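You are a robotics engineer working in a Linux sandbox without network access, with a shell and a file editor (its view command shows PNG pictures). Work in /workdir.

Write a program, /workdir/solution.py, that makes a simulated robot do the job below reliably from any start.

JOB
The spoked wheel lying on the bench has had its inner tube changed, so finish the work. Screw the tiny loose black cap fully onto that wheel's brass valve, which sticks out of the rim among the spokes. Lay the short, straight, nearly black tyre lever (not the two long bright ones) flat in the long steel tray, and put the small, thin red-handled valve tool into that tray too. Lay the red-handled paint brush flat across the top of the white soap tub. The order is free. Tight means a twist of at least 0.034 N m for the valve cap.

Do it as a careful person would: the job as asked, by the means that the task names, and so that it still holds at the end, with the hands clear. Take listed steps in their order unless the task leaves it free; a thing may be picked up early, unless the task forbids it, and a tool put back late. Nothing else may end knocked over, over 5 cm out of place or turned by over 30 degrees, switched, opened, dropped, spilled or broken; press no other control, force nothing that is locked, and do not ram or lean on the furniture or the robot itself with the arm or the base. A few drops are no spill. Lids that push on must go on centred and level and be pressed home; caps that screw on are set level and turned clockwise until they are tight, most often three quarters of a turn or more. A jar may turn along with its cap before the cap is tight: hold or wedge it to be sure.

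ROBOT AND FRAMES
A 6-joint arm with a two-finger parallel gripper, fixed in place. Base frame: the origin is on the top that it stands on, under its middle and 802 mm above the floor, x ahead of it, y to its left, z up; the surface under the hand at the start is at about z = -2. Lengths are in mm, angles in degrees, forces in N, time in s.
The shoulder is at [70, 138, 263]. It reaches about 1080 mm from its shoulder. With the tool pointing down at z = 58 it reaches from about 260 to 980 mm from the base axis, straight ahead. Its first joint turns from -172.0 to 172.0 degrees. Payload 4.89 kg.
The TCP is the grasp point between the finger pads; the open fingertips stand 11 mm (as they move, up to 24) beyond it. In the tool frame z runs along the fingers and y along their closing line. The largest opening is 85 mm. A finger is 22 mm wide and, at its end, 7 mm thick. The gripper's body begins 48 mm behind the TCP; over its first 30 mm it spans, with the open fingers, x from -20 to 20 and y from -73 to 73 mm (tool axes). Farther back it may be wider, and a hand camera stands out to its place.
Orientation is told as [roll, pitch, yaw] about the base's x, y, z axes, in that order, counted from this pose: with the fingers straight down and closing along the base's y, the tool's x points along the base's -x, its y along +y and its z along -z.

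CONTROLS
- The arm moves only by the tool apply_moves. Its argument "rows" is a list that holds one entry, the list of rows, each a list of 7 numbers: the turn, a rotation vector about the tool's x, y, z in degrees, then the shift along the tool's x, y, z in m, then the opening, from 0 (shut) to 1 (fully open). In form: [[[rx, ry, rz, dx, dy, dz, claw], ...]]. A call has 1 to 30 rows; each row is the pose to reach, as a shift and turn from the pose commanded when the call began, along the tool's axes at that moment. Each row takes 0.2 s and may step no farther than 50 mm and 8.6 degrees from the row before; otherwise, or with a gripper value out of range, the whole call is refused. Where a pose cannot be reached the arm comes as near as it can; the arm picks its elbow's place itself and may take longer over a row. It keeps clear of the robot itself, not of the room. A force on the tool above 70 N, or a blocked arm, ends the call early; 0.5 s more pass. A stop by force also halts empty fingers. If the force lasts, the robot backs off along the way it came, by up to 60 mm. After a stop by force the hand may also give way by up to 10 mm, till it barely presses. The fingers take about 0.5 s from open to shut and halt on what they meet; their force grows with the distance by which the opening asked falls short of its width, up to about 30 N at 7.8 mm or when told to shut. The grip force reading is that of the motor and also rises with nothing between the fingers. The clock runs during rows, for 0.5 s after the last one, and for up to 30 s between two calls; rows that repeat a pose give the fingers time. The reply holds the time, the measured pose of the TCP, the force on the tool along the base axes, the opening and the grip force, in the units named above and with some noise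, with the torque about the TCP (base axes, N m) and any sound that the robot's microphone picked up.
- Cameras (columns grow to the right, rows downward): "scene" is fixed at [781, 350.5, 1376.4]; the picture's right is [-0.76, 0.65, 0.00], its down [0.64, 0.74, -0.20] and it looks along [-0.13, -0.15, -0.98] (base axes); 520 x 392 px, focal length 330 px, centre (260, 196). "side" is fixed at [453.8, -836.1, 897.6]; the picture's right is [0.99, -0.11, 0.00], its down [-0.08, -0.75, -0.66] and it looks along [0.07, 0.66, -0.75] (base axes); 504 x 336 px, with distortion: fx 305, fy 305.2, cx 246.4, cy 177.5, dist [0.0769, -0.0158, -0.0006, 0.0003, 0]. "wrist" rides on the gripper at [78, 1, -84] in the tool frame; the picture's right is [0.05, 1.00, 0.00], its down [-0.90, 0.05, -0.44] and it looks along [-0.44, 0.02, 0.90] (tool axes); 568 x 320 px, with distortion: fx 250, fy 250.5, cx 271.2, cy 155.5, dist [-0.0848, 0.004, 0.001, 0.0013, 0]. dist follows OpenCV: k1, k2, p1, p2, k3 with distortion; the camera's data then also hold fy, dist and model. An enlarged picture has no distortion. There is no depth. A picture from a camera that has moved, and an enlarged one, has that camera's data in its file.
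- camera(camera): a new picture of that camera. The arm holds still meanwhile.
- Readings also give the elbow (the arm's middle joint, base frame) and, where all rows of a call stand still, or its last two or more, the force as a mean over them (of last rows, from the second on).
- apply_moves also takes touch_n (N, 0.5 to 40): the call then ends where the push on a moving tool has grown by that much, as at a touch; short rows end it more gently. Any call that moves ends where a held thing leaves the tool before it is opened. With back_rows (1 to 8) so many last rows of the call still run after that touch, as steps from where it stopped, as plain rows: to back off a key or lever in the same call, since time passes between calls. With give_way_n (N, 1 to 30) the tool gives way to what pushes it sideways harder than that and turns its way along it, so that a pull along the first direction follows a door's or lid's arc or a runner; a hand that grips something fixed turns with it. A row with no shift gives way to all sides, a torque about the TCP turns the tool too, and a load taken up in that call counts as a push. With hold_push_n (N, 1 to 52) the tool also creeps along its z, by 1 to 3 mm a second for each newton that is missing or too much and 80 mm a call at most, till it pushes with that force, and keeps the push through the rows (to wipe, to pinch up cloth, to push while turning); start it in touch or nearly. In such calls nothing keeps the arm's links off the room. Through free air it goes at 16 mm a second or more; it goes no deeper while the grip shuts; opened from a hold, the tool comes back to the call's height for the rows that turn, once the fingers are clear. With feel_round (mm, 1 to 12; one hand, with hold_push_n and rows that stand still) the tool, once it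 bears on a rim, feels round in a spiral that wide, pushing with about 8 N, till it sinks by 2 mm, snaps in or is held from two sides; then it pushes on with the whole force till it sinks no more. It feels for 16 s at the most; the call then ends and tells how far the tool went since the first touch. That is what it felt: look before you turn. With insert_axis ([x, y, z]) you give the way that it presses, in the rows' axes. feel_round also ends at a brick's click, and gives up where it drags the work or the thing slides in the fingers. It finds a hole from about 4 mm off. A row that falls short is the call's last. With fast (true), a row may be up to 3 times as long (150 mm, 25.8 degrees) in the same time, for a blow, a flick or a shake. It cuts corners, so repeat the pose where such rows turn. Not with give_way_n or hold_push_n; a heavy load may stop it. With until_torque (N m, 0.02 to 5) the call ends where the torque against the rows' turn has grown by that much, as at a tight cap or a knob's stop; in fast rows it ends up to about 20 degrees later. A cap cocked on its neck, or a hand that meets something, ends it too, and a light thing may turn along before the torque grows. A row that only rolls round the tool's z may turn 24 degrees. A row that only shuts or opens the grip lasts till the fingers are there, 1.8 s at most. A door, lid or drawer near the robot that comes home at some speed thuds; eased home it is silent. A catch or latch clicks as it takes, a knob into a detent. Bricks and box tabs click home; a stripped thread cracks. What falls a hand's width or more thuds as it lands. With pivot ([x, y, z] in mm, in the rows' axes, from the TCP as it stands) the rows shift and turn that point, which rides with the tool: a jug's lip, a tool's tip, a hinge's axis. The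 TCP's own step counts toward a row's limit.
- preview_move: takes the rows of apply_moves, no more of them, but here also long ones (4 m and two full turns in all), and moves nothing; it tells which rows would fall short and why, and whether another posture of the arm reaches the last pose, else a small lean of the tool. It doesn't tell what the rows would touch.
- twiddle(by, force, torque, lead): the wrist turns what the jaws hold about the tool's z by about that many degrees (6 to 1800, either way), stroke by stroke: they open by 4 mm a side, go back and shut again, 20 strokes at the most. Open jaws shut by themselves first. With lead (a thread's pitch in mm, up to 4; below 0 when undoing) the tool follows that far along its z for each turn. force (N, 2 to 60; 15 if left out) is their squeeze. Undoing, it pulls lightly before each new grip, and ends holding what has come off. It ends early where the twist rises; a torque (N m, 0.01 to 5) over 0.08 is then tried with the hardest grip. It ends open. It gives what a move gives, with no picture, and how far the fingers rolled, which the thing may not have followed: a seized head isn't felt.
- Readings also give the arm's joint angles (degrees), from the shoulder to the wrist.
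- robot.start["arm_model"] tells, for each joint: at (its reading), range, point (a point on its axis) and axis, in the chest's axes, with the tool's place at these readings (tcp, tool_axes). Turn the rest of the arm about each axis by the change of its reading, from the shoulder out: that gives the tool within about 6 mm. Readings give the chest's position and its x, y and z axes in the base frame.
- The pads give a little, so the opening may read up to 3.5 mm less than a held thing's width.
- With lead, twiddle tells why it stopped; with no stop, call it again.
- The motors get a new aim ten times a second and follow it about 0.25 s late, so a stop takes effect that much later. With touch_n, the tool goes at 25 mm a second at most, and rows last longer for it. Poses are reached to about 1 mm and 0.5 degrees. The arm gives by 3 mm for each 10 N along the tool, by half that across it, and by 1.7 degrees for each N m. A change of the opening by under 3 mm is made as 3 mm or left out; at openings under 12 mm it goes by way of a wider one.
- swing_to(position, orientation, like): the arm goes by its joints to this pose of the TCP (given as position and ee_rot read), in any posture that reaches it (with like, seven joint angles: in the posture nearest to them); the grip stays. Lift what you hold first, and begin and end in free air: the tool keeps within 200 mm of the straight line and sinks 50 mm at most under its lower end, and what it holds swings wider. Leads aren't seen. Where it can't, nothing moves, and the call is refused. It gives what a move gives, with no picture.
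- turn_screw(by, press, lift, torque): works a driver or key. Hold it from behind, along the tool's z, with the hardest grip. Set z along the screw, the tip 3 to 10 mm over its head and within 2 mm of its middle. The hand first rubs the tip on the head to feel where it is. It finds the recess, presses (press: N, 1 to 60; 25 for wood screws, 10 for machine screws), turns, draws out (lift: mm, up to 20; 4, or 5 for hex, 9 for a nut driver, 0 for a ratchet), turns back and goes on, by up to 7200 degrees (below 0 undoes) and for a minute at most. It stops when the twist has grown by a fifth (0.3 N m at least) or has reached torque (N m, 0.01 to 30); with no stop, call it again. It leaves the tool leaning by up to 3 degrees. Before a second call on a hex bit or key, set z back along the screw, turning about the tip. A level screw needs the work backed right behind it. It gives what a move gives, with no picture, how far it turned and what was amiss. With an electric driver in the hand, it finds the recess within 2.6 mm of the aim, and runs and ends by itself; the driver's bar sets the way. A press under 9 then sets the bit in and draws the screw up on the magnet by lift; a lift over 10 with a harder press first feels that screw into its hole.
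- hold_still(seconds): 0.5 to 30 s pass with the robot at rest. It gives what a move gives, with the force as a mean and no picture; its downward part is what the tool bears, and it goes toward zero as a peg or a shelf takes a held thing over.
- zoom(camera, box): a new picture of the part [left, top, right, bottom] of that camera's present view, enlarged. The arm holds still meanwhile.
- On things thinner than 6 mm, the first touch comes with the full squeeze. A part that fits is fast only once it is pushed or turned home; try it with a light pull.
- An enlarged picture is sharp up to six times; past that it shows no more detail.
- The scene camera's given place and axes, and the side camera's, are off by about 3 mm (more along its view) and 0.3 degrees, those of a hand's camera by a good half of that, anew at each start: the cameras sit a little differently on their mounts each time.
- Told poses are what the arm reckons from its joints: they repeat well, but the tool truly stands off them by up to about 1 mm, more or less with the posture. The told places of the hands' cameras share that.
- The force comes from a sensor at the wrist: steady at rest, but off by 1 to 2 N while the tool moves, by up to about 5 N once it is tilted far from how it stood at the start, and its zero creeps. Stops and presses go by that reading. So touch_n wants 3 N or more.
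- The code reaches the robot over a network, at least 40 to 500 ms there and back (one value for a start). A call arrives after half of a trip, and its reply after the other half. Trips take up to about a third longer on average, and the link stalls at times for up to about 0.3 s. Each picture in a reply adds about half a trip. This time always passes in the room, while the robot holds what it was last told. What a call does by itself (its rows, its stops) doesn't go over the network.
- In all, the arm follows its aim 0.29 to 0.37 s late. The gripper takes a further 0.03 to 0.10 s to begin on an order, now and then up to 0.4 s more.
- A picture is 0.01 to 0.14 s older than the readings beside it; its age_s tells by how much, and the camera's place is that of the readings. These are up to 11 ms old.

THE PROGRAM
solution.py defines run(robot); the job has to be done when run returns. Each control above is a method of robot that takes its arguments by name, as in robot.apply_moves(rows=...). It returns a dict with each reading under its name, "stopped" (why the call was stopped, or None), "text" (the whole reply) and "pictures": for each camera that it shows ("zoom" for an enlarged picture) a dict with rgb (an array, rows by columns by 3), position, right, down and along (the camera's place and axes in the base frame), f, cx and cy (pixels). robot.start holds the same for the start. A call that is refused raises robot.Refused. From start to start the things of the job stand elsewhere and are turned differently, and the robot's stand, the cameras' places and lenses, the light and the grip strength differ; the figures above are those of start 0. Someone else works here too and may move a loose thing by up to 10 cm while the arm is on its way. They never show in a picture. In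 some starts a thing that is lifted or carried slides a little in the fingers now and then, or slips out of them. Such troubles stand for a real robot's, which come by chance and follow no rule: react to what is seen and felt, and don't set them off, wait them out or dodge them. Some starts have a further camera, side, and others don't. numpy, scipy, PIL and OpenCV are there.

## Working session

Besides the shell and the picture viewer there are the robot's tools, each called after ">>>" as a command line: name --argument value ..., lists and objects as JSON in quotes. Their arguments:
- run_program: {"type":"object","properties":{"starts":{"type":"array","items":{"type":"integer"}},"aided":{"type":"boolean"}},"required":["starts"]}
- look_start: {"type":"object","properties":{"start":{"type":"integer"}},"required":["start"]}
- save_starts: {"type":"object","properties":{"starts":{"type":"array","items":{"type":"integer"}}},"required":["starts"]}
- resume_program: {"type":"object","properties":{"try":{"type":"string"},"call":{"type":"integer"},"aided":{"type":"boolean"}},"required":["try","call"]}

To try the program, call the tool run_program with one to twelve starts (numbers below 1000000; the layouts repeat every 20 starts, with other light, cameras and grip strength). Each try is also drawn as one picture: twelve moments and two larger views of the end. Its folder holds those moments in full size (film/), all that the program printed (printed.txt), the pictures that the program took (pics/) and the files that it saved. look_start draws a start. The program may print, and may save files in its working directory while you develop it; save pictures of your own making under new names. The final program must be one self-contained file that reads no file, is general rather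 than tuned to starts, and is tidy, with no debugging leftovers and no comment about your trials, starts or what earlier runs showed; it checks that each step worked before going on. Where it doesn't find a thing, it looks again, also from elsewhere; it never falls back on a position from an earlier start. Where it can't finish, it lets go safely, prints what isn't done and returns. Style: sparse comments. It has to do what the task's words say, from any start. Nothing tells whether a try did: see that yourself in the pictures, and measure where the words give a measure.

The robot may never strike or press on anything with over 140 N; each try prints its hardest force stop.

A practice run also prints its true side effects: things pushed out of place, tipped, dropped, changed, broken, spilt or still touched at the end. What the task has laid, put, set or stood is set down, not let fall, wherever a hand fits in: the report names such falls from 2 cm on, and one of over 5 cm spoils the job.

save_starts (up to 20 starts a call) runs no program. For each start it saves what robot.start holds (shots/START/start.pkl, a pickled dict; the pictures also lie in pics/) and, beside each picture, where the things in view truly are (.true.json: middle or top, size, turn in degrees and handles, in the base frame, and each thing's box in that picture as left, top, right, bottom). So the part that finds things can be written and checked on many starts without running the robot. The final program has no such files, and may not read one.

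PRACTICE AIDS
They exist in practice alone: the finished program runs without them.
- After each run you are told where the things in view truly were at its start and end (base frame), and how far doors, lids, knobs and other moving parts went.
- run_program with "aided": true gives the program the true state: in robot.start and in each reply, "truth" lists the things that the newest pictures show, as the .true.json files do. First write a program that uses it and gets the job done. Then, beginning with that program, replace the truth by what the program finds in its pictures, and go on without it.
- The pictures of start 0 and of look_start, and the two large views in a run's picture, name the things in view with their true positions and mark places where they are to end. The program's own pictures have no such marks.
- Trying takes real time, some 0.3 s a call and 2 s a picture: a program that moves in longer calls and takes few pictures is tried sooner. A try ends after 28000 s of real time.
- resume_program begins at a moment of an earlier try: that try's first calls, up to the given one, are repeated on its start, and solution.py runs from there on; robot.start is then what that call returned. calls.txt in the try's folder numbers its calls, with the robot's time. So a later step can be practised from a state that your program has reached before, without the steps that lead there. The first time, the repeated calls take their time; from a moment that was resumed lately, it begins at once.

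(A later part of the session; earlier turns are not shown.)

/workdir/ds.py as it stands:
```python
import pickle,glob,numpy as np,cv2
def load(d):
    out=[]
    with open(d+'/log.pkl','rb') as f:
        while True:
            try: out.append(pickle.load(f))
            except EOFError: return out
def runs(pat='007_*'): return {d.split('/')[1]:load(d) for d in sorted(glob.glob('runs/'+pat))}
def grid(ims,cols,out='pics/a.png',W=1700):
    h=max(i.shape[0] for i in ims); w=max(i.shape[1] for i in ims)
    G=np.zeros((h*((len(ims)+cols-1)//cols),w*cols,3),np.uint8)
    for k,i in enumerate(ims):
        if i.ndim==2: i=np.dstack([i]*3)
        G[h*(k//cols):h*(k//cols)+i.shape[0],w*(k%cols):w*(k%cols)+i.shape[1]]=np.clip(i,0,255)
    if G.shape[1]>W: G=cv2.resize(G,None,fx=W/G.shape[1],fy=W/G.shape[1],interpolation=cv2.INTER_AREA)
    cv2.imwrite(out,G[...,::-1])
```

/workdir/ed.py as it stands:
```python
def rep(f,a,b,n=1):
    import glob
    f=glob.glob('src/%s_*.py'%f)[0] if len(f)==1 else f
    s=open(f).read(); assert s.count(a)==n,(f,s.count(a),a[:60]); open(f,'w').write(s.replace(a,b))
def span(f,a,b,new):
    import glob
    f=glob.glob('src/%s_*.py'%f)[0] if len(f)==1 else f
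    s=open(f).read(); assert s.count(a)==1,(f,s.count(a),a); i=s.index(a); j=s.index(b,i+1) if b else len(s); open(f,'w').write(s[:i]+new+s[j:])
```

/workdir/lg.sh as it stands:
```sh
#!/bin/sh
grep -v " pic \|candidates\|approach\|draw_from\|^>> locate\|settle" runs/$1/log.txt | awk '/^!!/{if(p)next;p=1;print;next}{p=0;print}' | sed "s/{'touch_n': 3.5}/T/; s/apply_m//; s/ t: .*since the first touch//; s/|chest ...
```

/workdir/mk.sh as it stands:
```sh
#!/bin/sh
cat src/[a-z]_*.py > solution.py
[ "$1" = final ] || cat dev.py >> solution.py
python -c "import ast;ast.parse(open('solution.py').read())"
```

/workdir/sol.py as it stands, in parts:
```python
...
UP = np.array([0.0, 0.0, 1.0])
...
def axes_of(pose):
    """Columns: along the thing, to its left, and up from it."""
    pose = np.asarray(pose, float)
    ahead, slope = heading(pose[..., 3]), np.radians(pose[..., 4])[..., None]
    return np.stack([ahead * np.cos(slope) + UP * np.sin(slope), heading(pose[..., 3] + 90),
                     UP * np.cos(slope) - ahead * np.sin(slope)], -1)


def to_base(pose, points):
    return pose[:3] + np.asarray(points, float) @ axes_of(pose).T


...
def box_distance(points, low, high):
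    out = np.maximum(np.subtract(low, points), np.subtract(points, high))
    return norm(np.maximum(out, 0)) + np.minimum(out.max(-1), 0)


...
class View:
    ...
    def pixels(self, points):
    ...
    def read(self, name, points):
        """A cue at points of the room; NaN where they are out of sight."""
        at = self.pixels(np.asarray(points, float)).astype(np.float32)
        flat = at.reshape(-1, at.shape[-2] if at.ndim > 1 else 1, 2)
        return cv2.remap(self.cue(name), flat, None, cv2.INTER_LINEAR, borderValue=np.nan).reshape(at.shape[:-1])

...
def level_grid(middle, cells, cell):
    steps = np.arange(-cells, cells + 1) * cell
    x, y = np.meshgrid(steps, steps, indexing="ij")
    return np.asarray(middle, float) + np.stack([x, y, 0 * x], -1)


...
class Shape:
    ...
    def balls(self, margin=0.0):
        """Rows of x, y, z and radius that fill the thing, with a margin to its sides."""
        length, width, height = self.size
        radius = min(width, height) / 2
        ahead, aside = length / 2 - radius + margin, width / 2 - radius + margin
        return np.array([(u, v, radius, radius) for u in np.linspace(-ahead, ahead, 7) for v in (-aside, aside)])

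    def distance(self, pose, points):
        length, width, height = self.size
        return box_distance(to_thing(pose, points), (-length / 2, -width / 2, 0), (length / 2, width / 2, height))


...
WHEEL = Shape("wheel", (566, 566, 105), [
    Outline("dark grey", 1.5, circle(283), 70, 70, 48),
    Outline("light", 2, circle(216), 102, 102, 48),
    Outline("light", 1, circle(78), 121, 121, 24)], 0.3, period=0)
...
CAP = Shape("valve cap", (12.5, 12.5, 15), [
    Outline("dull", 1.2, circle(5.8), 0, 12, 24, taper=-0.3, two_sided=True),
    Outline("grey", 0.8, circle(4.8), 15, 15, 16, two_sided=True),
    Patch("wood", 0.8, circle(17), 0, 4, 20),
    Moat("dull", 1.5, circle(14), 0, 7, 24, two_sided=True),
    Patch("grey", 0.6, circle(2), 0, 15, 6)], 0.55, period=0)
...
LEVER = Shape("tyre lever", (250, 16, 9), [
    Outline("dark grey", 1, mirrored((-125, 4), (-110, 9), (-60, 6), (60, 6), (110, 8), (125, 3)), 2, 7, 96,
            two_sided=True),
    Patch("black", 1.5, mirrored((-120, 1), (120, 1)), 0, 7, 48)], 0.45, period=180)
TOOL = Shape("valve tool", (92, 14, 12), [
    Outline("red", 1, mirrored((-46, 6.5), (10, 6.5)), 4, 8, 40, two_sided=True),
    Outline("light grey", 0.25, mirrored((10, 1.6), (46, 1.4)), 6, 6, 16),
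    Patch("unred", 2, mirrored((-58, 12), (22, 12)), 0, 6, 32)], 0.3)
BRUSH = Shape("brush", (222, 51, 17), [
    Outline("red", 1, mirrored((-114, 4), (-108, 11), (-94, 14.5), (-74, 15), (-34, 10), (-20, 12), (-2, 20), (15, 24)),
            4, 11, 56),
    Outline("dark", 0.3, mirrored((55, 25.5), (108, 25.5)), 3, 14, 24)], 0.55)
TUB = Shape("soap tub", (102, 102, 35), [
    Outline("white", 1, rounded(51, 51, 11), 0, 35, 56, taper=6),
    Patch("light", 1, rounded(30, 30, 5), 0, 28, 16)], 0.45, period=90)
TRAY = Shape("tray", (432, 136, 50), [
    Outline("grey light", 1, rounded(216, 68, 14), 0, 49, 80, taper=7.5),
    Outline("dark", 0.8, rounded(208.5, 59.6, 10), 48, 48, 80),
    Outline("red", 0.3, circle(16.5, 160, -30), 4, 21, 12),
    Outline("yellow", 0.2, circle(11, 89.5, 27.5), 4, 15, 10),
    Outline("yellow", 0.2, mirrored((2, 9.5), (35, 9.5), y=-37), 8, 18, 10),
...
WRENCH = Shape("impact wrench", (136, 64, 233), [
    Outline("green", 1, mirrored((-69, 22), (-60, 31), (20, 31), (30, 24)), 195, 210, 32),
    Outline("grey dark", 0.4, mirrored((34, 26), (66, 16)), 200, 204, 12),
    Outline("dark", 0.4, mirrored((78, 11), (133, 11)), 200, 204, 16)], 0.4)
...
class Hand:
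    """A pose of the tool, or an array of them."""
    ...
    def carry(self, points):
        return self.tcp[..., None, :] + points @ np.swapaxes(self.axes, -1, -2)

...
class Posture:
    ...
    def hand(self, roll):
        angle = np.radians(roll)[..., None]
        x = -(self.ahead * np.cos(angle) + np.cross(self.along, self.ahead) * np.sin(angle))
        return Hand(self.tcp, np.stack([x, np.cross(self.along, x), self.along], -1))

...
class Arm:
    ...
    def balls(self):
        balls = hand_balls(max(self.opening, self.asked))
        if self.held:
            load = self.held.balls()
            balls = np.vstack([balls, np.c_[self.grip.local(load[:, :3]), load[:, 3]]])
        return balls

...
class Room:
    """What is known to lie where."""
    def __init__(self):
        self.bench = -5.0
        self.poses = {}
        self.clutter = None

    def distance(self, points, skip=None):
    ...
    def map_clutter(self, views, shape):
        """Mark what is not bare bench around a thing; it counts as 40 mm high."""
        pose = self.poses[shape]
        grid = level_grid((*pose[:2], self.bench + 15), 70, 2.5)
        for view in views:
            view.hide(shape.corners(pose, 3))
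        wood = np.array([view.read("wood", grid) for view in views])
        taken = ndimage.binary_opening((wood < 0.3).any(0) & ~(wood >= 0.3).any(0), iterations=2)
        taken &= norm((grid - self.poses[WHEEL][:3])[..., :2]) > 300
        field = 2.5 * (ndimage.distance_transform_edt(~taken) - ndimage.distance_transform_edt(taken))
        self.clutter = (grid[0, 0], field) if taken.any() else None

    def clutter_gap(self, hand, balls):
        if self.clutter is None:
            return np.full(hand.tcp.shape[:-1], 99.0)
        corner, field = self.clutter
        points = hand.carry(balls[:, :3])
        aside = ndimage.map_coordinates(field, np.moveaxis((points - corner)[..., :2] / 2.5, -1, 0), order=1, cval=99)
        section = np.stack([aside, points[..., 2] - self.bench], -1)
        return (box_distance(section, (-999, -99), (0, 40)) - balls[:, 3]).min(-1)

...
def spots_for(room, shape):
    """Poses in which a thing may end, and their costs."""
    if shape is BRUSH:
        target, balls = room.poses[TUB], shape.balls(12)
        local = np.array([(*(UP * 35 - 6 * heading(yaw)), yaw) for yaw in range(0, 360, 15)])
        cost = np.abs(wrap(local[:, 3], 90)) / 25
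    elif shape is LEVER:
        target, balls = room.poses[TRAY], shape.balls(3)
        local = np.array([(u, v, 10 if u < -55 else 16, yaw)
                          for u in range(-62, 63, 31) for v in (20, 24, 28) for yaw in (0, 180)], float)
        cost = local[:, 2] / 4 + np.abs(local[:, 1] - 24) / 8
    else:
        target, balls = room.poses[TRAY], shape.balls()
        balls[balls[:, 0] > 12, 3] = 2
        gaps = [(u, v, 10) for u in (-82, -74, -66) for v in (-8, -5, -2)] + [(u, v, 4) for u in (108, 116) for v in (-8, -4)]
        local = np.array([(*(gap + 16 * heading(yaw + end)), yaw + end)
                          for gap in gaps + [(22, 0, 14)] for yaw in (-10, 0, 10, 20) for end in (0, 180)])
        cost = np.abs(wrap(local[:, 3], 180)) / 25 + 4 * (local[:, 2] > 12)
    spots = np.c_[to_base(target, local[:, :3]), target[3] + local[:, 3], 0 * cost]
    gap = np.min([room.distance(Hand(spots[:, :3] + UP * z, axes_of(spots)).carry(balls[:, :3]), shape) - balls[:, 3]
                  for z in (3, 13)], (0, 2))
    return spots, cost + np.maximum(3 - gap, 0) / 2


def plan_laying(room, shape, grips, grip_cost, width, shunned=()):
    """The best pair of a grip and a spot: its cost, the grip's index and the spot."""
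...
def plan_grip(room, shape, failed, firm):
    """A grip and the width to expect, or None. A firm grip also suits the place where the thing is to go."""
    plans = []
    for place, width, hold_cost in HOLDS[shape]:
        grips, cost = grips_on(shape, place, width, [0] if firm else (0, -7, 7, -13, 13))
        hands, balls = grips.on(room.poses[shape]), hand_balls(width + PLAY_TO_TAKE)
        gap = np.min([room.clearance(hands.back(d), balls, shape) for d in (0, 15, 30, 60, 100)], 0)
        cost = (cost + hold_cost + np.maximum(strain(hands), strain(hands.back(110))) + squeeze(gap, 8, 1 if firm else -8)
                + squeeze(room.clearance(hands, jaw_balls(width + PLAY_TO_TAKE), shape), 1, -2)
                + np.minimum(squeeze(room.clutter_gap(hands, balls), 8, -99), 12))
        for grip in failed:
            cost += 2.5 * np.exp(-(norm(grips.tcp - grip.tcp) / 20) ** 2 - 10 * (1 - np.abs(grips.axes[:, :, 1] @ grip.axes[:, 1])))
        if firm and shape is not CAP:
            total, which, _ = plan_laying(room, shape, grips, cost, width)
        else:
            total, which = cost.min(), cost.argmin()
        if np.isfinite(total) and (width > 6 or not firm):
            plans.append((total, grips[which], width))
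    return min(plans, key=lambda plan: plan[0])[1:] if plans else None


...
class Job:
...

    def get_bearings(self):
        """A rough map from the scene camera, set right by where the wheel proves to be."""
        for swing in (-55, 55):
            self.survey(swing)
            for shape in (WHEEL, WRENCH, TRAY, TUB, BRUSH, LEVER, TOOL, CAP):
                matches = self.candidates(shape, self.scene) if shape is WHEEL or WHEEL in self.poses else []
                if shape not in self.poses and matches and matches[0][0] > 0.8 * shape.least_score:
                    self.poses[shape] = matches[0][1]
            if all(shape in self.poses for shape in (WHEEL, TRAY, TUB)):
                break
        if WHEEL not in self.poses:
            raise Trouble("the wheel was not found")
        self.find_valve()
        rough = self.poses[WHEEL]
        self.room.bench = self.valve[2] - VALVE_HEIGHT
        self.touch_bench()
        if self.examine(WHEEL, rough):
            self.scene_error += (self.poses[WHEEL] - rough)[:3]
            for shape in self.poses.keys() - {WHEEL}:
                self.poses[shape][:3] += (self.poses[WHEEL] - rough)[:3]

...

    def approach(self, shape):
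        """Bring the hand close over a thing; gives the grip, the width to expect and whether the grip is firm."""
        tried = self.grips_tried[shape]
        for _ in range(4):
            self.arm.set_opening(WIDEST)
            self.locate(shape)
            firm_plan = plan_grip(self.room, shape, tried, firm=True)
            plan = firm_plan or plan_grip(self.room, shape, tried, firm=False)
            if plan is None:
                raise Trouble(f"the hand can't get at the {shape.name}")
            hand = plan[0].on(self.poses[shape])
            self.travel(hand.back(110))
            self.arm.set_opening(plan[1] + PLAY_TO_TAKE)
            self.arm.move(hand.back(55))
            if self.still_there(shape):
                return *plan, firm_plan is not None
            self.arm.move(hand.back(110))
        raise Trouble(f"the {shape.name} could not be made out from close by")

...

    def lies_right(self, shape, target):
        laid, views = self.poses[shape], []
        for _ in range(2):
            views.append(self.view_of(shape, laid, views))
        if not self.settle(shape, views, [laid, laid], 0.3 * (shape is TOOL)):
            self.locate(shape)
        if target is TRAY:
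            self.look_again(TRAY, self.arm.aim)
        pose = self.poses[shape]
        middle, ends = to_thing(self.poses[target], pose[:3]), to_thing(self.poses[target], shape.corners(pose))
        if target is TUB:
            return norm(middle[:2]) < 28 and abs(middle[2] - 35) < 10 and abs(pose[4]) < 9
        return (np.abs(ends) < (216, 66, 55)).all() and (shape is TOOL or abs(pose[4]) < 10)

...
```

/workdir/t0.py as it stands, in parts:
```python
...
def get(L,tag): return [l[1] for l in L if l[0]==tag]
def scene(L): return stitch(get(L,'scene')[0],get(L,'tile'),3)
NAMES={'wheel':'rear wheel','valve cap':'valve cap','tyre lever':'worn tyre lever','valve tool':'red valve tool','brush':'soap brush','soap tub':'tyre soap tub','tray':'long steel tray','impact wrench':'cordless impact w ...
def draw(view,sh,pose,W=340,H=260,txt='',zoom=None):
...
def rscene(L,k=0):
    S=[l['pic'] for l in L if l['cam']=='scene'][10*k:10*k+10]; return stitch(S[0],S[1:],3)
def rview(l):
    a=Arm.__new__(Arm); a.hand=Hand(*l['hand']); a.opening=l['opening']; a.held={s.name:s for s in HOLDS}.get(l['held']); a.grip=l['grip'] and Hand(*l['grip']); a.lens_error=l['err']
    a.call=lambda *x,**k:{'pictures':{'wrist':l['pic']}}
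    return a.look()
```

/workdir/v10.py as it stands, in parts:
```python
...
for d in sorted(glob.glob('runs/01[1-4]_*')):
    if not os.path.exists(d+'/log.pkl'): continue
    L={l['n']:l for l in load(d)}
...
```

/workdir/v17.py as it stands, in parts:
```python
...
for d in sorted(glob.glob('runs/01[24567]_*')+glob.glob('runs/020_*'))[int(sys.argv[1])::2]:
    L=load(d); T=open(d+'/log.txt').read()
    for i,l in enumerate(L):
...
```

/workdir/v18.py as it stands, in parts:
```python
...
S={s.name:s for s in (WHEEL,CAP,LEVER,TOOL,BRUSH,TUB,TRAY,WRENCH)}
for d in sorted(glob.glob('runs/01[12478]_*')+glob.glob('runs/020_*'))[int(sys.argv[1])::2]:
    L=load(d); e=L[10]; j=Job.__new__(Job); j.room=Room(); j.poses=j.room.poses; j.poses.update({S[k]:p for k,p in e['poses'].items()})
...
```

View /workdir/pics/b.png

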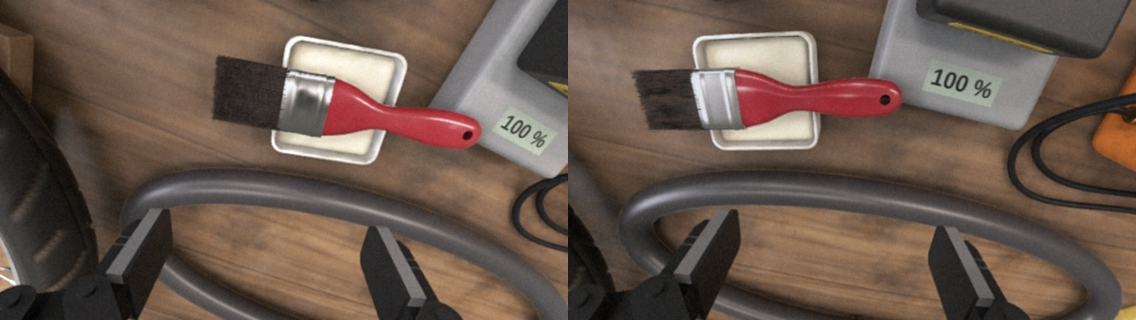

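```bash
cd /workdir && python - <<'E'
from ed import *
rep('e','        self.clutter = None\n','        self.clutter = {}\n')
span('e','        self.clutter = (grid[0, 0], field)','        return (box_distance(section','''        self.clutter[shape] = (grid[0, 0], field) if taken.any() else None

    def from_clutter(self, shape, points):
        """The level distance from the points to the clutter round that thing."""
        if self.clutter.get(shape) is None:
            return np.full(points.shape[:-1], 99.0)
        corner, field = self.clutter[shape]
        return ndimage.map_coordinates(field, np.moveaxis((points - corner)[..., :2] / 2.5, -1, 0), order=1, cval=99)

    def clutter_gap(self, shape, hand, balls):
        points = hand.carry(balls[:, :3])
        section = np.stack([self.from_clutter(shape, points), points[..., 2] - self.bench], -1)
''')
rep('e','room.clutter_gap(hands, balls)','room.clutter_gap(shape, hands, balls)')
rep('e','''    gap = np.min([room.distance(Hand(spots[:, :3] + UP * z, axes_of(spots)).carry(balls[:, :3]), shape) - balls[:, 3]
                  for z in (3, 13)], (0, 2))
''','''    points = Hand(spots[:, :3], axes_of(spots)).carry(balls[:, :3])
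    gap = np.min([room.distance(points + UP * z, shape) - balls[:, 3] for z in (3, 13)], (0, 2))
    if shape is BRUSH:
        edge = Hand(spots[:, :3], axes_of(spots)).carry(np.vstack([outline.points for outline in shape.outlines]))
        cost += np.minimum(np.clip(12 - room.from_clutter(TUB, edge), 0, 30).mean(1) * 2, 6)
''')
E
cat > v20.py <<'E'
from t0 import *
import sys,json
S={s.name:s for s in (WHEEL,CAP,LEVER,TOOL,BRUSH,TUB,TRAY,WRENCH)}
seen={}; 
for d in sorted(glob.glob('runs/01[2-7]_*')+glob.glob('runs/020_*'),reverse=True):
    k=int(d.split('start')[1])%20
    if k in seen or not os.path.exists(d+'/log.pkl') or 'lay (brush' not in open(d+'/log.txt').read(): continue
    L=load(d); H=[i for i,l in enumerate(L) if l['held']=='brush']
    if not H: continue
    e=L[H[0]]; tub=e['poses']['soap tub']
    V=[l for l in L[:H[0]] if l['cam']=='wrist' and 'examine' in l['stack'] and not {'approach','lies_right','grasp','get_bearings'}&set(l['stack'])][-2:]
    room=Room(); room.bench=e['bench']; room.poses.update({S[n]:p for n,p in e['poses'].items()}); g=Hand(*e['grip'])
    old=plan_laying(room,BRUSH,g[None],np.zeros(1),50)[2]
    views=[rview(l) for l in V]; room.map_clutter(views,TUB)
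    new=plan_laying(room,BRUSH,g[None],np.zeros(1),50)[2]
    G=level_grid((*tub[:2],room.bench+35),100,1.75); sc=rscene(L)
    im=cv2.remap(sc.rgb,sc.pixels(G).astype(np.float32),None,cv2.INTER_LINEAR).astype(np.uint8)
    f=room.from_clutter(TUB,G); im[(abs(f)<2)]=(255,255,0)
    for p,c in ((old,(255,0,0)),(new,(0,255,0))):
        for o in BRUSH.outlines:
            q=((to_base(p,o.points)-G[0,0])[:,1::-1]/1.75).astype(np.int32); cv2.polylines(im,[q],True,c,1)
    cv2.putText(im,str(k),(3,14),0,.5,(0,255,255),1); seen[k]=im
grid([seen[k] for k in sorted(seen)],7)
E
python v20.py
```

```text
(no output)
```

View /workdir/pics/a.png

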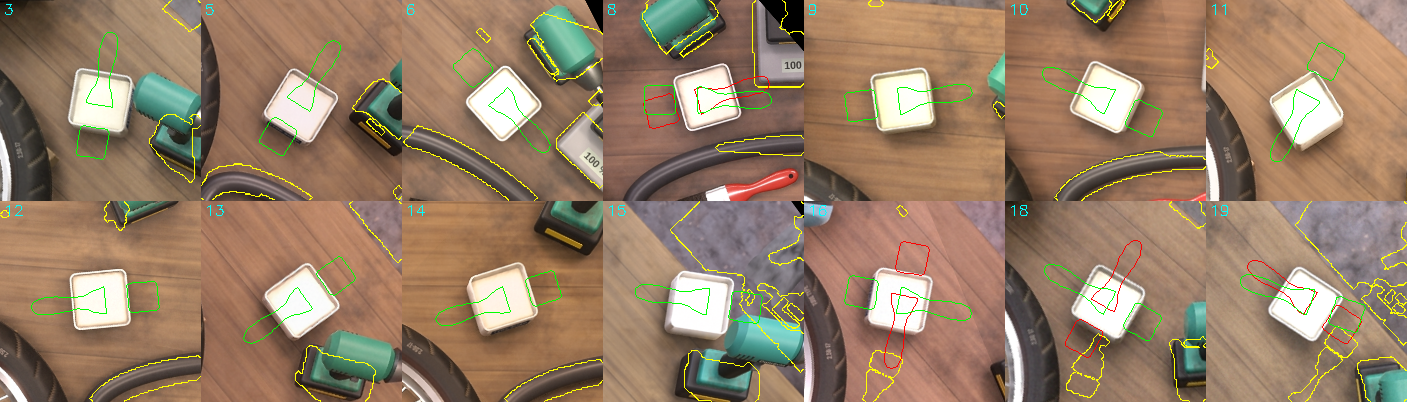

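```bash
cd /workdir && ./mk.sh
```

```text
(no output)
```

>>> run_program --starts '[128]' --aided true

```text
start 128: the program ran to its end; ended at 401 s after 169 calls; force stops 0; side effects: none; picture: runs/028_start128/film.png
truly, at the start (base frame, mm): worn tyre lever middle [452.0, 129.0, 105.0], turned 92.0 degrees; steel tray top [623.0, 518.0, -6.0], turned 87.0 degrees; rear wheel middle [457.0, -71.0, 65.0], turned 92.0 degrees; red valve tool middle [637.0, 193.0, -4.0], turned 92.0 degrees; long steel tray middle [623.0, 518.0, 15.0], turned 87.0 degrees; soap brush middle [321.0, 410.0, -1.0], turned -71.0 degrees; tyre soap tub middle [148.0, 359.0, 8.0], turned 106.0 degrees; cordless impact wrench middle [19.0, 337.0, 134.0], turned 124.0 degrees; impact socket middle [-38.0, 420.0, 193.0], turned to -0.0 degrees (shut 0.0, open 360.0); first length of the rear tyre bead middle [406.0, 155.0, 88.0], turned to -0.0 degrees (shut 0.0, open 85.0); second length of the rear tyre bead middle [323.0, 118.0, 88.0], turned to -0.0 degrees (shut 0.0, open 85.0); new inner tube middle [346.0, 546.0, 10.0]; sixteenth length of the rear tyre bead middle [496.0, 158.0, 88.0], turned to -0.0 degrees (shut 0.0, open 85.0); third length of the rear tyre bead middle [260.0, 53.0, 88.0], turned to -0.0 degrees (shut 0.0, open 85.0); battery pack middle [21.0, 517.0, 63.0], turned 92.0 degrees
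truly, at the end (base frame, mm): worn tyre lever middle [601.0, 575.0, 10.0], turned -94.0 degrees; steel tray top [623.0, 518.0, -6.0], turned 87.0 degrees; rear wheel middle [457.0, -71.0, 65.0], turned 92.0 degrees; red valve tool middle [618.0, 427.0, 6.0], turned -103.0 degrees; long steel tray middle [623.0, 518.0, 15.0], turned 87.0 degrees; soap brush middle [146.0, 366.0, 33.0], turned -89.0 degrees; tyre soap tub middle [148.0, 359.0, 8.0], turned 106.0 degrees; impact socket middle [-38.0, 420.0, 193.0], turned to -0.0 degrees (shut 0.0, open 360.0); cordless impact wrench middle [19.0, 337.0, 134.0], turned 124.0 degrees; battery pack middle [21.0, 517.0, 63.0], turned 92.0 degrees; air chuck middle [35.0, 716.0, 147.0], turned 92.0 degrees; battery charger middle [46.0, 518.0, 13.0], turned 92.0 degrees; battery charger plug middle [-99.0, 584.0, 100.0], turned 92.0 degrees; battery pack middle [24.0, 328.0, 17.0], turned 124.0 degrees; new inner tube middle [346.0, 546.0, 10.0]; battery charger cord middle [-70.0, 573.0, 15.0]
truly, parts that move: impact socket turns from 0 (shut) to 360 (open) degrees: -0 at the start, -0 to -0 on the way, -0 at the end; first length of the rear tyre bead turns from 0 (shut) to 85 (open) degrees: -0 at the start, -0 to -0 on the way, -0 at the end; second length of the rear tyre bead turns from 0 (shut) to 85 (open) degrees: -0 at the start, -0 to -0 on the way, -0 at the end; sixteenth length of the rear tyre bead turns from 0 (shut) to 85 (open) degrees: -0 at the start, -0 to -0 on the way, -0 at the end; third length of the rear tyre bead turns from 0 (shut) to 85 (open) degrees: -0 at the start, -0 to -0 on the way, -0 at the end; seventh length of the rear tyre bead turns from 0 (shut) to 85 (open) degrees: -0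 at the start, -0 to -0 on the way, -0 at the end; eighth length of the rear tyre bead turns from 0 (shut) to 85 (open) degrees: -0 at the start, -0 to -0 on the way, -0 at the end; sixth length of the rear tyre bead turns from 0 (shut) to 85 (open) degrees: -0 at the start, -0 to -0 on the way, -0 at the end
All done.
```

```bash
cd /workdir && ./lg.sh 028_start128 | sed -n '/over_valve/,/seat_cap/p' | cut -c1-200; grep "lower (H\|lies_right\|^END" runs/028_start128/log.txt; grep -h "feel_round" runs/028_start128/log.txt | sed 's/.*the first touch/the first touch/; s/|chest.*//' | cut -c1-300
```

```text
 over_valve () -> None
 #86 7 T [628.8, -51.6, 141.3] [-0.1, -0.1, -15.0] F [-0.4, 0.5, -0.4] T [-0.05, -0.04, 0.0] o 12.0 
 #87 19 T [629.3, -52.1, 126.1] [-0.1, -0.1, -15.0] F [0.2, 0.0, 1.3] T [0.0, -0.04, 0.01] o 12.0 STOP row 18: touch 
 #88 5 {'hold_push_n': 6, 'feel_round': 4, 'insert_axis': [0.0017453283658983088, 0.001745325707611866, 0.9999969538288951]} [629.4, -52.0, 126.0] [-0.3, 0.4, -15.0] F [-
 #89 8 {'hold_push_n': 4, 'insert_axis': [0.0017453283658983088, 0.001745325707611866, 0.9999969538288951]} [628.3, -53.0, 125.7] [-0.4, 0.2, -79.0] F [-1.9, -0.2, 6.2] T
 #90 3 [628.3, -53.0, 125.7] [-0.4, 0.3, -79.0] F [0.3, 0.0, 1.1] T [0.01, 0.04, 0.0] o 21.2 
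 #91 1 [627.9, -51.8, 124.9] [0.1, -0.2, -79.0] F [0.7, 0.8, 0.6] T [-0.11, 0.09, -0.01] o 21.2 
 seat_cap () -> None
  lower (H[602.  583.   30.1] z[ -1 -13 -99]) -> 1.55
  lies_right (tyre lever, tray) -> True
  lower (H[620.2 436.7  27.5] z[  6  25 -97]) -> 0.20
  lies_right (valve tool, tray) -> True
  lower (H[147.7 339.   48.5] z[  0 -13 -99]) -> 11.70
  lies_right (brush, soap tub) -> True
END cpu 17 calls [169, 51] valve [627.8 -52.  103.7] bench -8.9 [-0.4  1.7 -0.5  0.  -0.  -0. ]
the first touch: [0.2, 0.0, 0.0]
```

```bash
cd /workdir && ./lg.sh 028_start128 | sed -n '/plan_grip (brush/,/release/p' | grep -v "fit \|sight" | cut -c1-140; python - <<'E'
import glob,cv2,numpy as np
F=sorted(glob.glob('runs/028_start128/pics/*wrist.png'))[-4:-1]
cv2.imwrite('pics/b.png',cv2.resize(np.hstack([cv2.imread(f) for f in F]),None,fx=.8,fy=.8,interpolation=cv2.INTER_AREA))
E
```

```text
 plan_grip (brush, ()) -> (H[26.7 0. 23.2] z[ 13 0 -99], 50)
 #143 9 [324.2, 398.9, 123.5] [-0.1, 7.5, 109.1] F [0.0, 0.4, 0.5] T [-0.02, 0.02, -0.04] o 85.3 
 #144 3 [324.2, 399.0, 123.6] [-0.1, 7.5, 109.1] F [0.2, 0.5, 0.3] T [-0.05, 0.04, -0.03] o 62.4 
 #145 4 [327.4, 392.2, 68.5] [-0.1, 7.5, 109.1] F [-0.3, 0.8, 0.5] T [-0.09, -0.03, -0.01] o 62.4 
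 still_there (brush) -> True
 #147 12 T [328.7, 386.1, 24.0] [-0.1, 7.5, 109.2] F [-0.3, 0.5, 1.0] T [-0.05, -0.03, -0.02] o 62.4 
 #148 16 T [329.4, 385.2, 10.2] [0.0, 7.5, 109.1] F [-0.7, -0.2, 1.0] T [0.02, -0.03, 0.0] o 62.4 STOP row 16: touch 
 #149 4 T [329.5, 385.1, 10.2] [0.0, 7.4, 109.5] F [-0.8, 0.3, 1.1] T [-0.01, -0.09, 0.0] o 62.4 STOP row 3: touch 
 #150 1 [329.6, 385.4, 13.2] [0.0, 7.4, 109.5] F [-0.3, 0.6, -0.3] T [-0.07, -0.03, -0.02] o 62.4 
 #151 3 [329.6, 385.4, 13.5] [0.0, 7.5, 109.5] F [-1.1, 0.5, 0.1] T [-0.08, -0.14, -0.01] o 51.2 
 grasp (brush) -> True
 #152 4 [329.0, 387.1, 28.4] [0.0, 7.5, 109.5] F [-0.6, 0.4, -0.8] T [-0.05, -0.08, -0.01] o 51.2 
 #153 6 [326.0, 394.8, 92.8] [0.0, 7.5, 109.5] F [-0.5, 0.8, -1.2] T [-0.12, -0.07, -0.02] o 51.2 
>> lay (brush, soap tub)
 #154 15 [247.8, 339.2, 128.3] [0.0, 7.6, 90.8] F [-0.2, 0.1, -0.3] T [0.0, -0.02, 0.0] o 50.8 
 look_again (soap tub, H[147.7 339. 128.5] z[ 0 -13 -99]) -> None
 #156 10 [147.3, 339.0, 128.8] [0.0, 7.6, 90.8] F [-0.3, 0.8, -0.1] T [-0.1, -0.04, 0.0] o 50.8 
 #157 14 T [148.0, 339.4, 62.3] [0.0, 7.6, 90.8] F [-0.9, 0.6, -0.4] T [-0.09, -0.12, 0.0] o 50.8 STOP row 14: touch 
 #158 1 T [147.4, 339.3, 61.8] [0.1, 7.2, 90.3] F [0.1, 0.7, -0.4] T [-0.09, 0.03, -0.01] o 50.8 STOP row 1: touch 
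 #159 10 {'touch_n': 14.0} [148.1, 339.9, 60.2] [-0.2, 6.3, 90.7] F [-0.2, 1.1, 2.0] T [0.2, 0.03, 0.01] o 50.8 STOP row 8: touch 
 #160 9 {'touch_n': 14.0} [148.1, 339.7, 60.2] [-0.2, 6.2, 90.8] F [0.3, 0.3, 0.8] T [0.03, 0.05, -0.02] o 50.8 STOP row 7: touch 
 lower (H[147.7 339. 48.5] z[ 0 -13 -99]) -> 11.70
 #161 3 [148.1, 339.7, 60.1] [-0.2, 6.2, 90.8] F [0.3, 0.3, 0.4] T [-0.03, 0.05, -0.02] o 59.6 
 #162 6 [147.9, 339.6, 80.1] [-0.2, 6.2, 90.8] F [0.1, 0.8, -0.1] T [-0.09, 0.02, -0.03] o 59.6 
 #163 5 [147.9, 339.2, 140.9] [-0.2, 6.2, 90.8] F [-0.3, 0.1, 0.0] T [0.0, -0.04, -0.02] o 59.6 
 #164 3 [148.0, 339.2, 140.9] [-0.2, 6.2, 90.8] F [-0.3, 0.0, -0.2] T [0.01, -0.04, -0.02] o 85.3 
 release ([147.5 365.7 26.1 270.6 0. ]) -> None
```

View /workdir/pics/b.png

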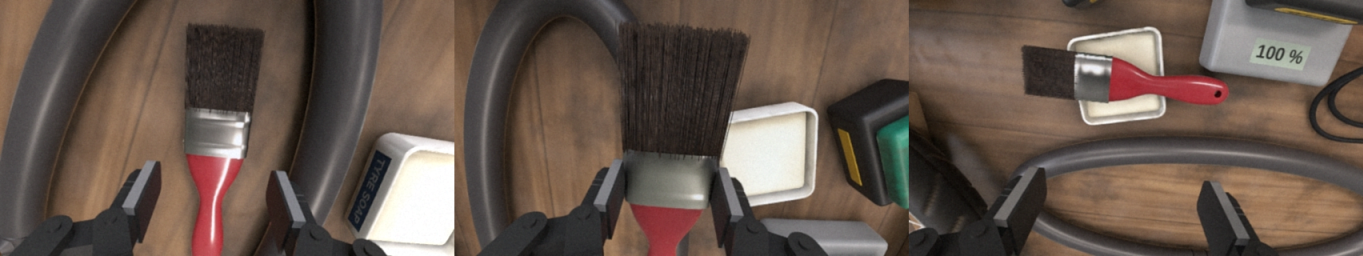

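```bash
cd /workdir && python - <<'E'
from ed import *
rep('e','''    points = Hand(spots[:, :3], axes_of(spots)).carry(balls[:, :3])
    gap = np.min([room.distance(points + UP * z, shape) - balls[:, 3] for z in (3, 13)], (0, 2))
    if shape is BRUSH:
        edge = Hand(spots[:, :3], axes_of(spots)).carry(np.vstack([outline.points for outline in shape.outlines]))
''','''    frames = Hand(spots[:, :3], axes_of(spots))
    gap = np.min([room.distance(frames.carry(balls[:, :3]) + UP * z, shape) - balls[:, 3] for z in (3, 13)], (0, 2))
    if shape is BRUSH:
        edge = frames.carry(np.vstack([outline.points for outline in shape.outlines]))
''')
E
python p1.py 0 | grep -c FAIL; ./mk.sh final && cp solution.py final_v3.py && grep -c "truth\|pickle\|open(" solution.py
```

```text
0
0
```

>>> run_program --starts '[140,141,144,145,146,147,148,150,152,154,155,157]'

```text
start 140: the program ran to its end; ended at 454 s after 166 calls; force stops 0; side effects: none; picture: runs/029_start140/film.png
truly, at the start (base frame, mm): worn tyre lever middle [594.0, -49.0, 111.0], turned 44.0 degrees; steel tray top [1118.0, 190.0, 2.0], turned 40.0 degrees; rear wheel middle [449.0, -188.0, 71.0], turned 44.0 degrees; red valve tool middle [773.0, -107.0, 4.0], turned 130.0 degrees; long steel tray middle [1118.0, 190.0, 23.0], turned 40.0 degrees; soap brush middle [743.0, 257.0, 6.0], turned -132.0 degrees; tyre soap tub middle [319.0, 247.0, 15.0], turned 129.0 degrees; second length of the rear tyre bead middle [500.0, 39.0, 94.0], turned to -0.0 degrees (shut 0.0, open 85.0); third length of the rear tyre bead middle [409.0, 41.0, 94.0], turned to -0.0 degrees (shut 0.0, open 85.0); first length of the rear tyre bead middle [583.0, 3.0, 94.0], turned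 to -0.0 degrees (shut 0.0, open 85.0); sprocket nut middle [450.0, -149.0, 123.0], turned 44.0 degrees; fourth length of the rear tyre bead middle [324.0, 9.0, 94.0], turned to -0.0 degrees (shut 0.0, open 85.0); sixteenth length of the rear tyre bead middle [645.0, -63.0, 94.0], turned to -0.0 degrees (shut 0.0, open 85.0); sprocket nut middle [488.0, -189.0, 123.0], turned 44.0 degrees; rear sprocket middle [449.0, -188.0, 116.0], turned 44.0 degrees; sprocket nut middle [410.0, -187.0, 123.0], turned 44.0 degrees
truly, at the end (base frame, mm): worn tyre lever middle [1056.0, 171.0, 12.0], turned 41.0 degrees; steel tray top [1117.0, 190.0, 2.0], turned 40.0 degrees; rear wheel middle [449.0, -188.0, 71.0], turned 44.0 degrees; red valve tool middle [1068.0, 146.0, 14.0], turned 40.0 degrees; long steel tray middle [1117.0, 190.0, 23.0], turned 40.0 degrees; soap brush middle [321.0, 243.0, 40.0], turned 128.0 degrees; tyre soap tub middle [319.0, 247.0, 15.0], turned 129.0 degrees; impact socket middle [488.0, 429.0, 200.0], turned to -0.0 degrees (shut 0.0, open 360.0); impact wrench direction switch middle [389.0, 390.0, 165.0], slid to 0.0 (shut 0.0, open 8.0); cordless impact wrench middle [393.0, 396.0, 142.0], turned 19.0 degrees; impact wrench trigger middle [416.0, 404.0, 153.0], slid to -0.0 (shut 0.0, open 7.0); third length of the rear tyre bead middle [409.0, 41.0, 94.0], turned to -0.0 degrees (shut 0.0, open 85.0); second length of the rear tyre bead middle [500.0, 39.0, 94.0], turned to -0.0 degrees (shut 0.0, open 85.0); battery pack middle [384.0, 393.0, 25.0], turned 19.0 degrees; fourth length of the rear tyre bead middle [324.0, 9.0, 94.0], turned to -0.0 degrees (shut 0.0, open 85.0); first length of the rear tyre bead middle [583.0, 3.0, 94.0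], turned to -0.0 degrees (shut 0.0, open 85.0)
truly, parts that move: second length of the rear tyre bead turns from 0 (shut) to 85 (open) degrees: -0 at the start, -0 to -0 on the way, -0 at the end; third length of the rear tyre bead turns from 0 (shut) to 85 (open) degrees: -0 at the start, -0 to -0 on the way, -0 at the end; first length of the rear tyre bead turns from 0 (shut) to 85 (open) degrees: -0 at the start, -0 to -0 on the way, -0 at the end; fourth length of the rear tyre bead turns from 0 (shut) to 85 (open) degrees: -0 at the start, -0 to -0 on the way, -0 at the end; sixteenth length of the rear tyre bead turns from 0 (shut) to 85 (open) degrees: -0 at the start, -0 to -0 on the way, -0 at the end; eighth length of the rear tyre bead turns from 0 (shut) to 85 (open) degrees: -0 at the start, -0 to -0 on the way, -0 at the end; ninth length of the rear tyre bead turns from 0 (shut) to 85 (open) degrees: -0 at the start, -0 to -0 on the way, -0 at the end; seventh length of the rear tyre bead turns from 0 (shut) to 85 (open) degrees: -0 at the start, -0 to -0 on the way, -0 at the end
All done.

start 141: the program ran to its end; ended at 410 s after 174 calls; force stops 0; side effects: none; picture: runs/029_start141/film.png
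truly, at the start (base frame, mm): worn tyre lever middle [455.0, 307.0, 106.0], turned 86.0 degrees; steel tray top [733.0, 806.0, -4.0], turned 90.0 degrees; rear wheel middle [442.0, 107.0, 66.0], turned 86.0 degrees; red valve tool middle [633.0, 456.0, -2.0], turned 26.0 degrees; long steel tray middle [733.0, 806.0, 17.0], turned 90.0 degrees; soap brush middle [352.0, 726.0, 1.0], turned -95.0 degrees; tyre soap tub middle [113.0, 302.0, 10.0], turned 13.0 degrees; sprocket nut middle [468.0, 78.0, 119.0], turned 86.0 degrees; sprocket nut middle [471.0, 133.0, 119.0], turned 86.0 degrees; rear sprocket middle [442.0, 107.0, 112.0], turned 86.0 degrees; sprocket nut middle [413.0, 81.0, 119.0], turned 86.0 degrees; sprocket nut middle [416.0, 136.0, 119.0], turned 86.0 degrees; twelfth length of the rear tyre bead middle [667.0, 47.0, 90.0], turned to -0.0 degrees (shut 0.0, open 85.0); thirteenth length of the rear tyre bead middle [673.0, 137.0, 90.0], turned to -0.0 degrees (shut 0.0, open 85.0); eleventh length of the rear tyre bead middle [626.0, -35.0, 90.0], turned to -0.0 degrees (shut 0.0, open 85.0); fourteenth length of the rear tyre bead middle [643.0, 223.0, 90.0], turned to -0.0 degrees (shut 0.0, open 85.0)
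truly, at the end (base frame, mm): worn tyre lever middle [708.0, 746.0, 7.0], turned 90.0 degrees; steel tray top [733.0, 806.0, -4.0], turned 90.0 degrees; rear wheel middle [442.0, 107.0, 66.0], turned 86.0 degrees; red valve tool middle [734.0, 707.0, 8.0], turned -100.0 degrees; long steel tray middle [733.0, 806.0, 17.0], turned 90.0 degrees; soap brush middle [118.0, 303.0, 35.0], turned -152.0 degrees; tyre soap tub middle [113.0, 302.0, 10.0], turned 13.0 degrees; cordless impact wrench middle [65.0, 446.0, 136.0], turned 138.0 degrees; impact socket middle [-10.0, 513.0, 195.0], turned to -0.0 degrees (shut 0.0, open 360.0); second length of the rear tyre bead middle [326.0, 308.0, 90.0], turned to -0.0 degrees (shut 0.0, open 85.0); third length of the rear tyre bead middle [258.0, 248.0, 90.0], turned to -0.0 degrees (shut 0.0, open 85.0); first length of the rear tyre bead middle [412.0, 337.0, 90.0], turned to -0.0 degrees (shut 0.0, open 85.0); battery pack middle [72.0, 439.0, 19.0], turned 138.0 degrees; fourth length of the rear tyre bead middle [217.0, 167.0, 90.0], turned to -0.0 degrees (shut 0.0, open 85.0); sixteenth length of the rear tyre bead middle [502.0, 331.0, 90.0], turned to -0.0 degrees (shut 0.0, open 85.0); sprocket nut middle [416.0, 136.0, 119.0], turned 86.0 degrees
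truly, parts that move: twelfth length of the rear tyre bead turns from 0 (shut) to 85 (open) degrees: -0 at the start, -0 to -0 on the way, -0 at the end; thirteenth length of the rear tyre bead turns from 0 (shut) to 85 (open) degrees: -0 at the start, -0 to -0 on the way, -0 at the end; eleventh length of the rear tyre bead turns from 0 (shut) to 85 (open) degrees: -0 at the start, -0 to -0 on the way, -0 at the end; fourteenth length of the rear tyre bead turns from 0 (shut) to 85 (open) degrees: -0 at the start, -0 to -0 on the way, -0 at the end; ninth length of the rear tyre bead turns from 0 (shut) to 85 (open) degrees: -0 at the start, -0 to -0 on the way, -0 at the end; eighth length of the rear tyre bead turns from 0 (shut) to 85 (open) degrees: -0 at the start, -0 to -0 on the way, -0 at the end; tenth length of the rear tyre bead turns from 0 (shut) to 85 (open) degrees: -0 at the start, -0 to -0 on the way, -0 at the end; seventh length of the rear tyre bead turns from 0 (shut) to 85 (open) degrees: -0 at the start, -0 to -0 on the way, -0 at the end
All done.

start 144: the program ran to its end; ended at 398 s after 167 calls; force stops 0; side effects: none; picture: runs/029_start144/film.png
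truly, at the start (base frame, mm): worn tyre lever middle [608.0, 30.0, 105.0], turned 47.0 degrees; steel tray top [1025.0, 139.0, -4.0], turned -140.0 degrees; rear wheel middle [472.0, -117.0, 65.0], turned 47.0 degrees; red valve tool middle [814.0, -127.0, -2.0], turned 104.0 degrees; long steel tray middle [1025.0, 139.0, 17.0], turned -140.0 degrees; soap brush middle [832.0, 468.0, 0.0], turned 45.0 degrees; tyre soap tub middle [245.0, 365.0, 9.0], turned 45.0 degrees; sprocket nut middle [474.0, -156.0, 118.0], turned 47.0 degrees; sprocket nut middle [511.0, -116.0, 118.0], turned 47.0 degrees; rear sprocket middle [472.0, -117.0, 111.0], turned 47.0 degrees; sprocket nut middle [433.0, -119.0, 118.0], turned 47.0 degrees; sprocket nut middle [471.0, -78.0, 118.0], turned 47.0 degrees; twelfth length of the rear tyre bead middle [609.0, -305.0, 89.0], turned to -0.0 degrees (shut 0.0, open 85.0); eleventh length of the rear tyre bead middle [527.0, -343.0, 89.0], turned to -0.0 degrees (shut 0.0, open 85.0); thirteenth length of the rear tyre bead middle [671.0, -239.0, 89.0], turned to -0.0 degrees (shut 0.0, open 85.0); tenth length of the rear tyre bead middle [436.0, -347.0, 89.0], turned to -0.0 degrees (shut 0.0, open 85.0)
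truly, at the end (base frame, mm): worn tyre lever middle [996.0, 82.0, 12.0], turned 41.0 degrees; steel tray top [1025.0, 139.0, -4.0], turned -140.0 degrees; rear wheel middle [472.0, -117.0, 65.0], turned 47.0 degrees; red valve tool middle [945.0, 81.0, 2.0], turned 40.0 degrees; long steel tray middle [1025.0, 139.0, 17.0], turned -140.0 degrees; soap brush middle [241.0, 362.0, 34.0], turned 45.0 degrees; tyre soap tub middle [245.0, 365.0, 9.0], turned 45.0 degrees; impact wrench direction switch middle [440.0, 437.0, 159.0], slid to 0.0 (shut 0.0, open 8.0); cordless impact wrench middle [439.0, 444.0, 136.0], turned 66.0 degrees; impact socket middle [479.0, 536.0, 194.0], turned to -0.0 degrees (shut 0.0, open 360.0); battery pack middle [435.0, 435.0, 19.0], turned 66.0 degrees; third length of the rear tyre bead middle [418.0, 109.0, 89.0], turned to -0.0 degrees (shut 0.0, open 85.0)
truly, parts that move: twelfth length of the rear tyre bead turns from 0 (shut) to 85 (open) degrees: -0 at the start, -0 to -0 on the way, -0 at the end; eleventh length of the rear tyre bead turns from 0 (shut) to 85 (open) degrees: -0 at the start, -0 to -0 on the way, -0 at the end; thirteenth length of the rear tyre bead turns from 0 (shut) to 85 (open) degrees: -0 at the start, -0 to -0 on the way, -0 at the end; tenth length of the rear tyre bead turns from 0 (shut) to 85 (open) degrees: -0 at the start, -0 to -0 on the way, -0 at the end; ninth length of the rear tyre bead turns from 0 (shut) to 85 (open) degrees: -0 at the start, -0 to -0 on the way, -0 at the end; eighth length of the rear tyre bead turns from 0 (shut) to 85 (open) degrees: -0 at the start, -0 to -0 on the way, -0 at the end; seventh length of the rear tyre bead turns from 0 (shut) to 85 (open) degrees: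 -0 at the start, -0 to -0 on the way, -0 at the end; fourteenth length of the rear tyre bead turns from 0 (shut) to 85 (open) degrees: -0 at the start, -0 to -0 on the way, -0 at the end
All done.

start 145: the program ran to its end; ended at 423 s after 172 calls; force stops 0; side effects: none; picture: runs/029_start145/film.png
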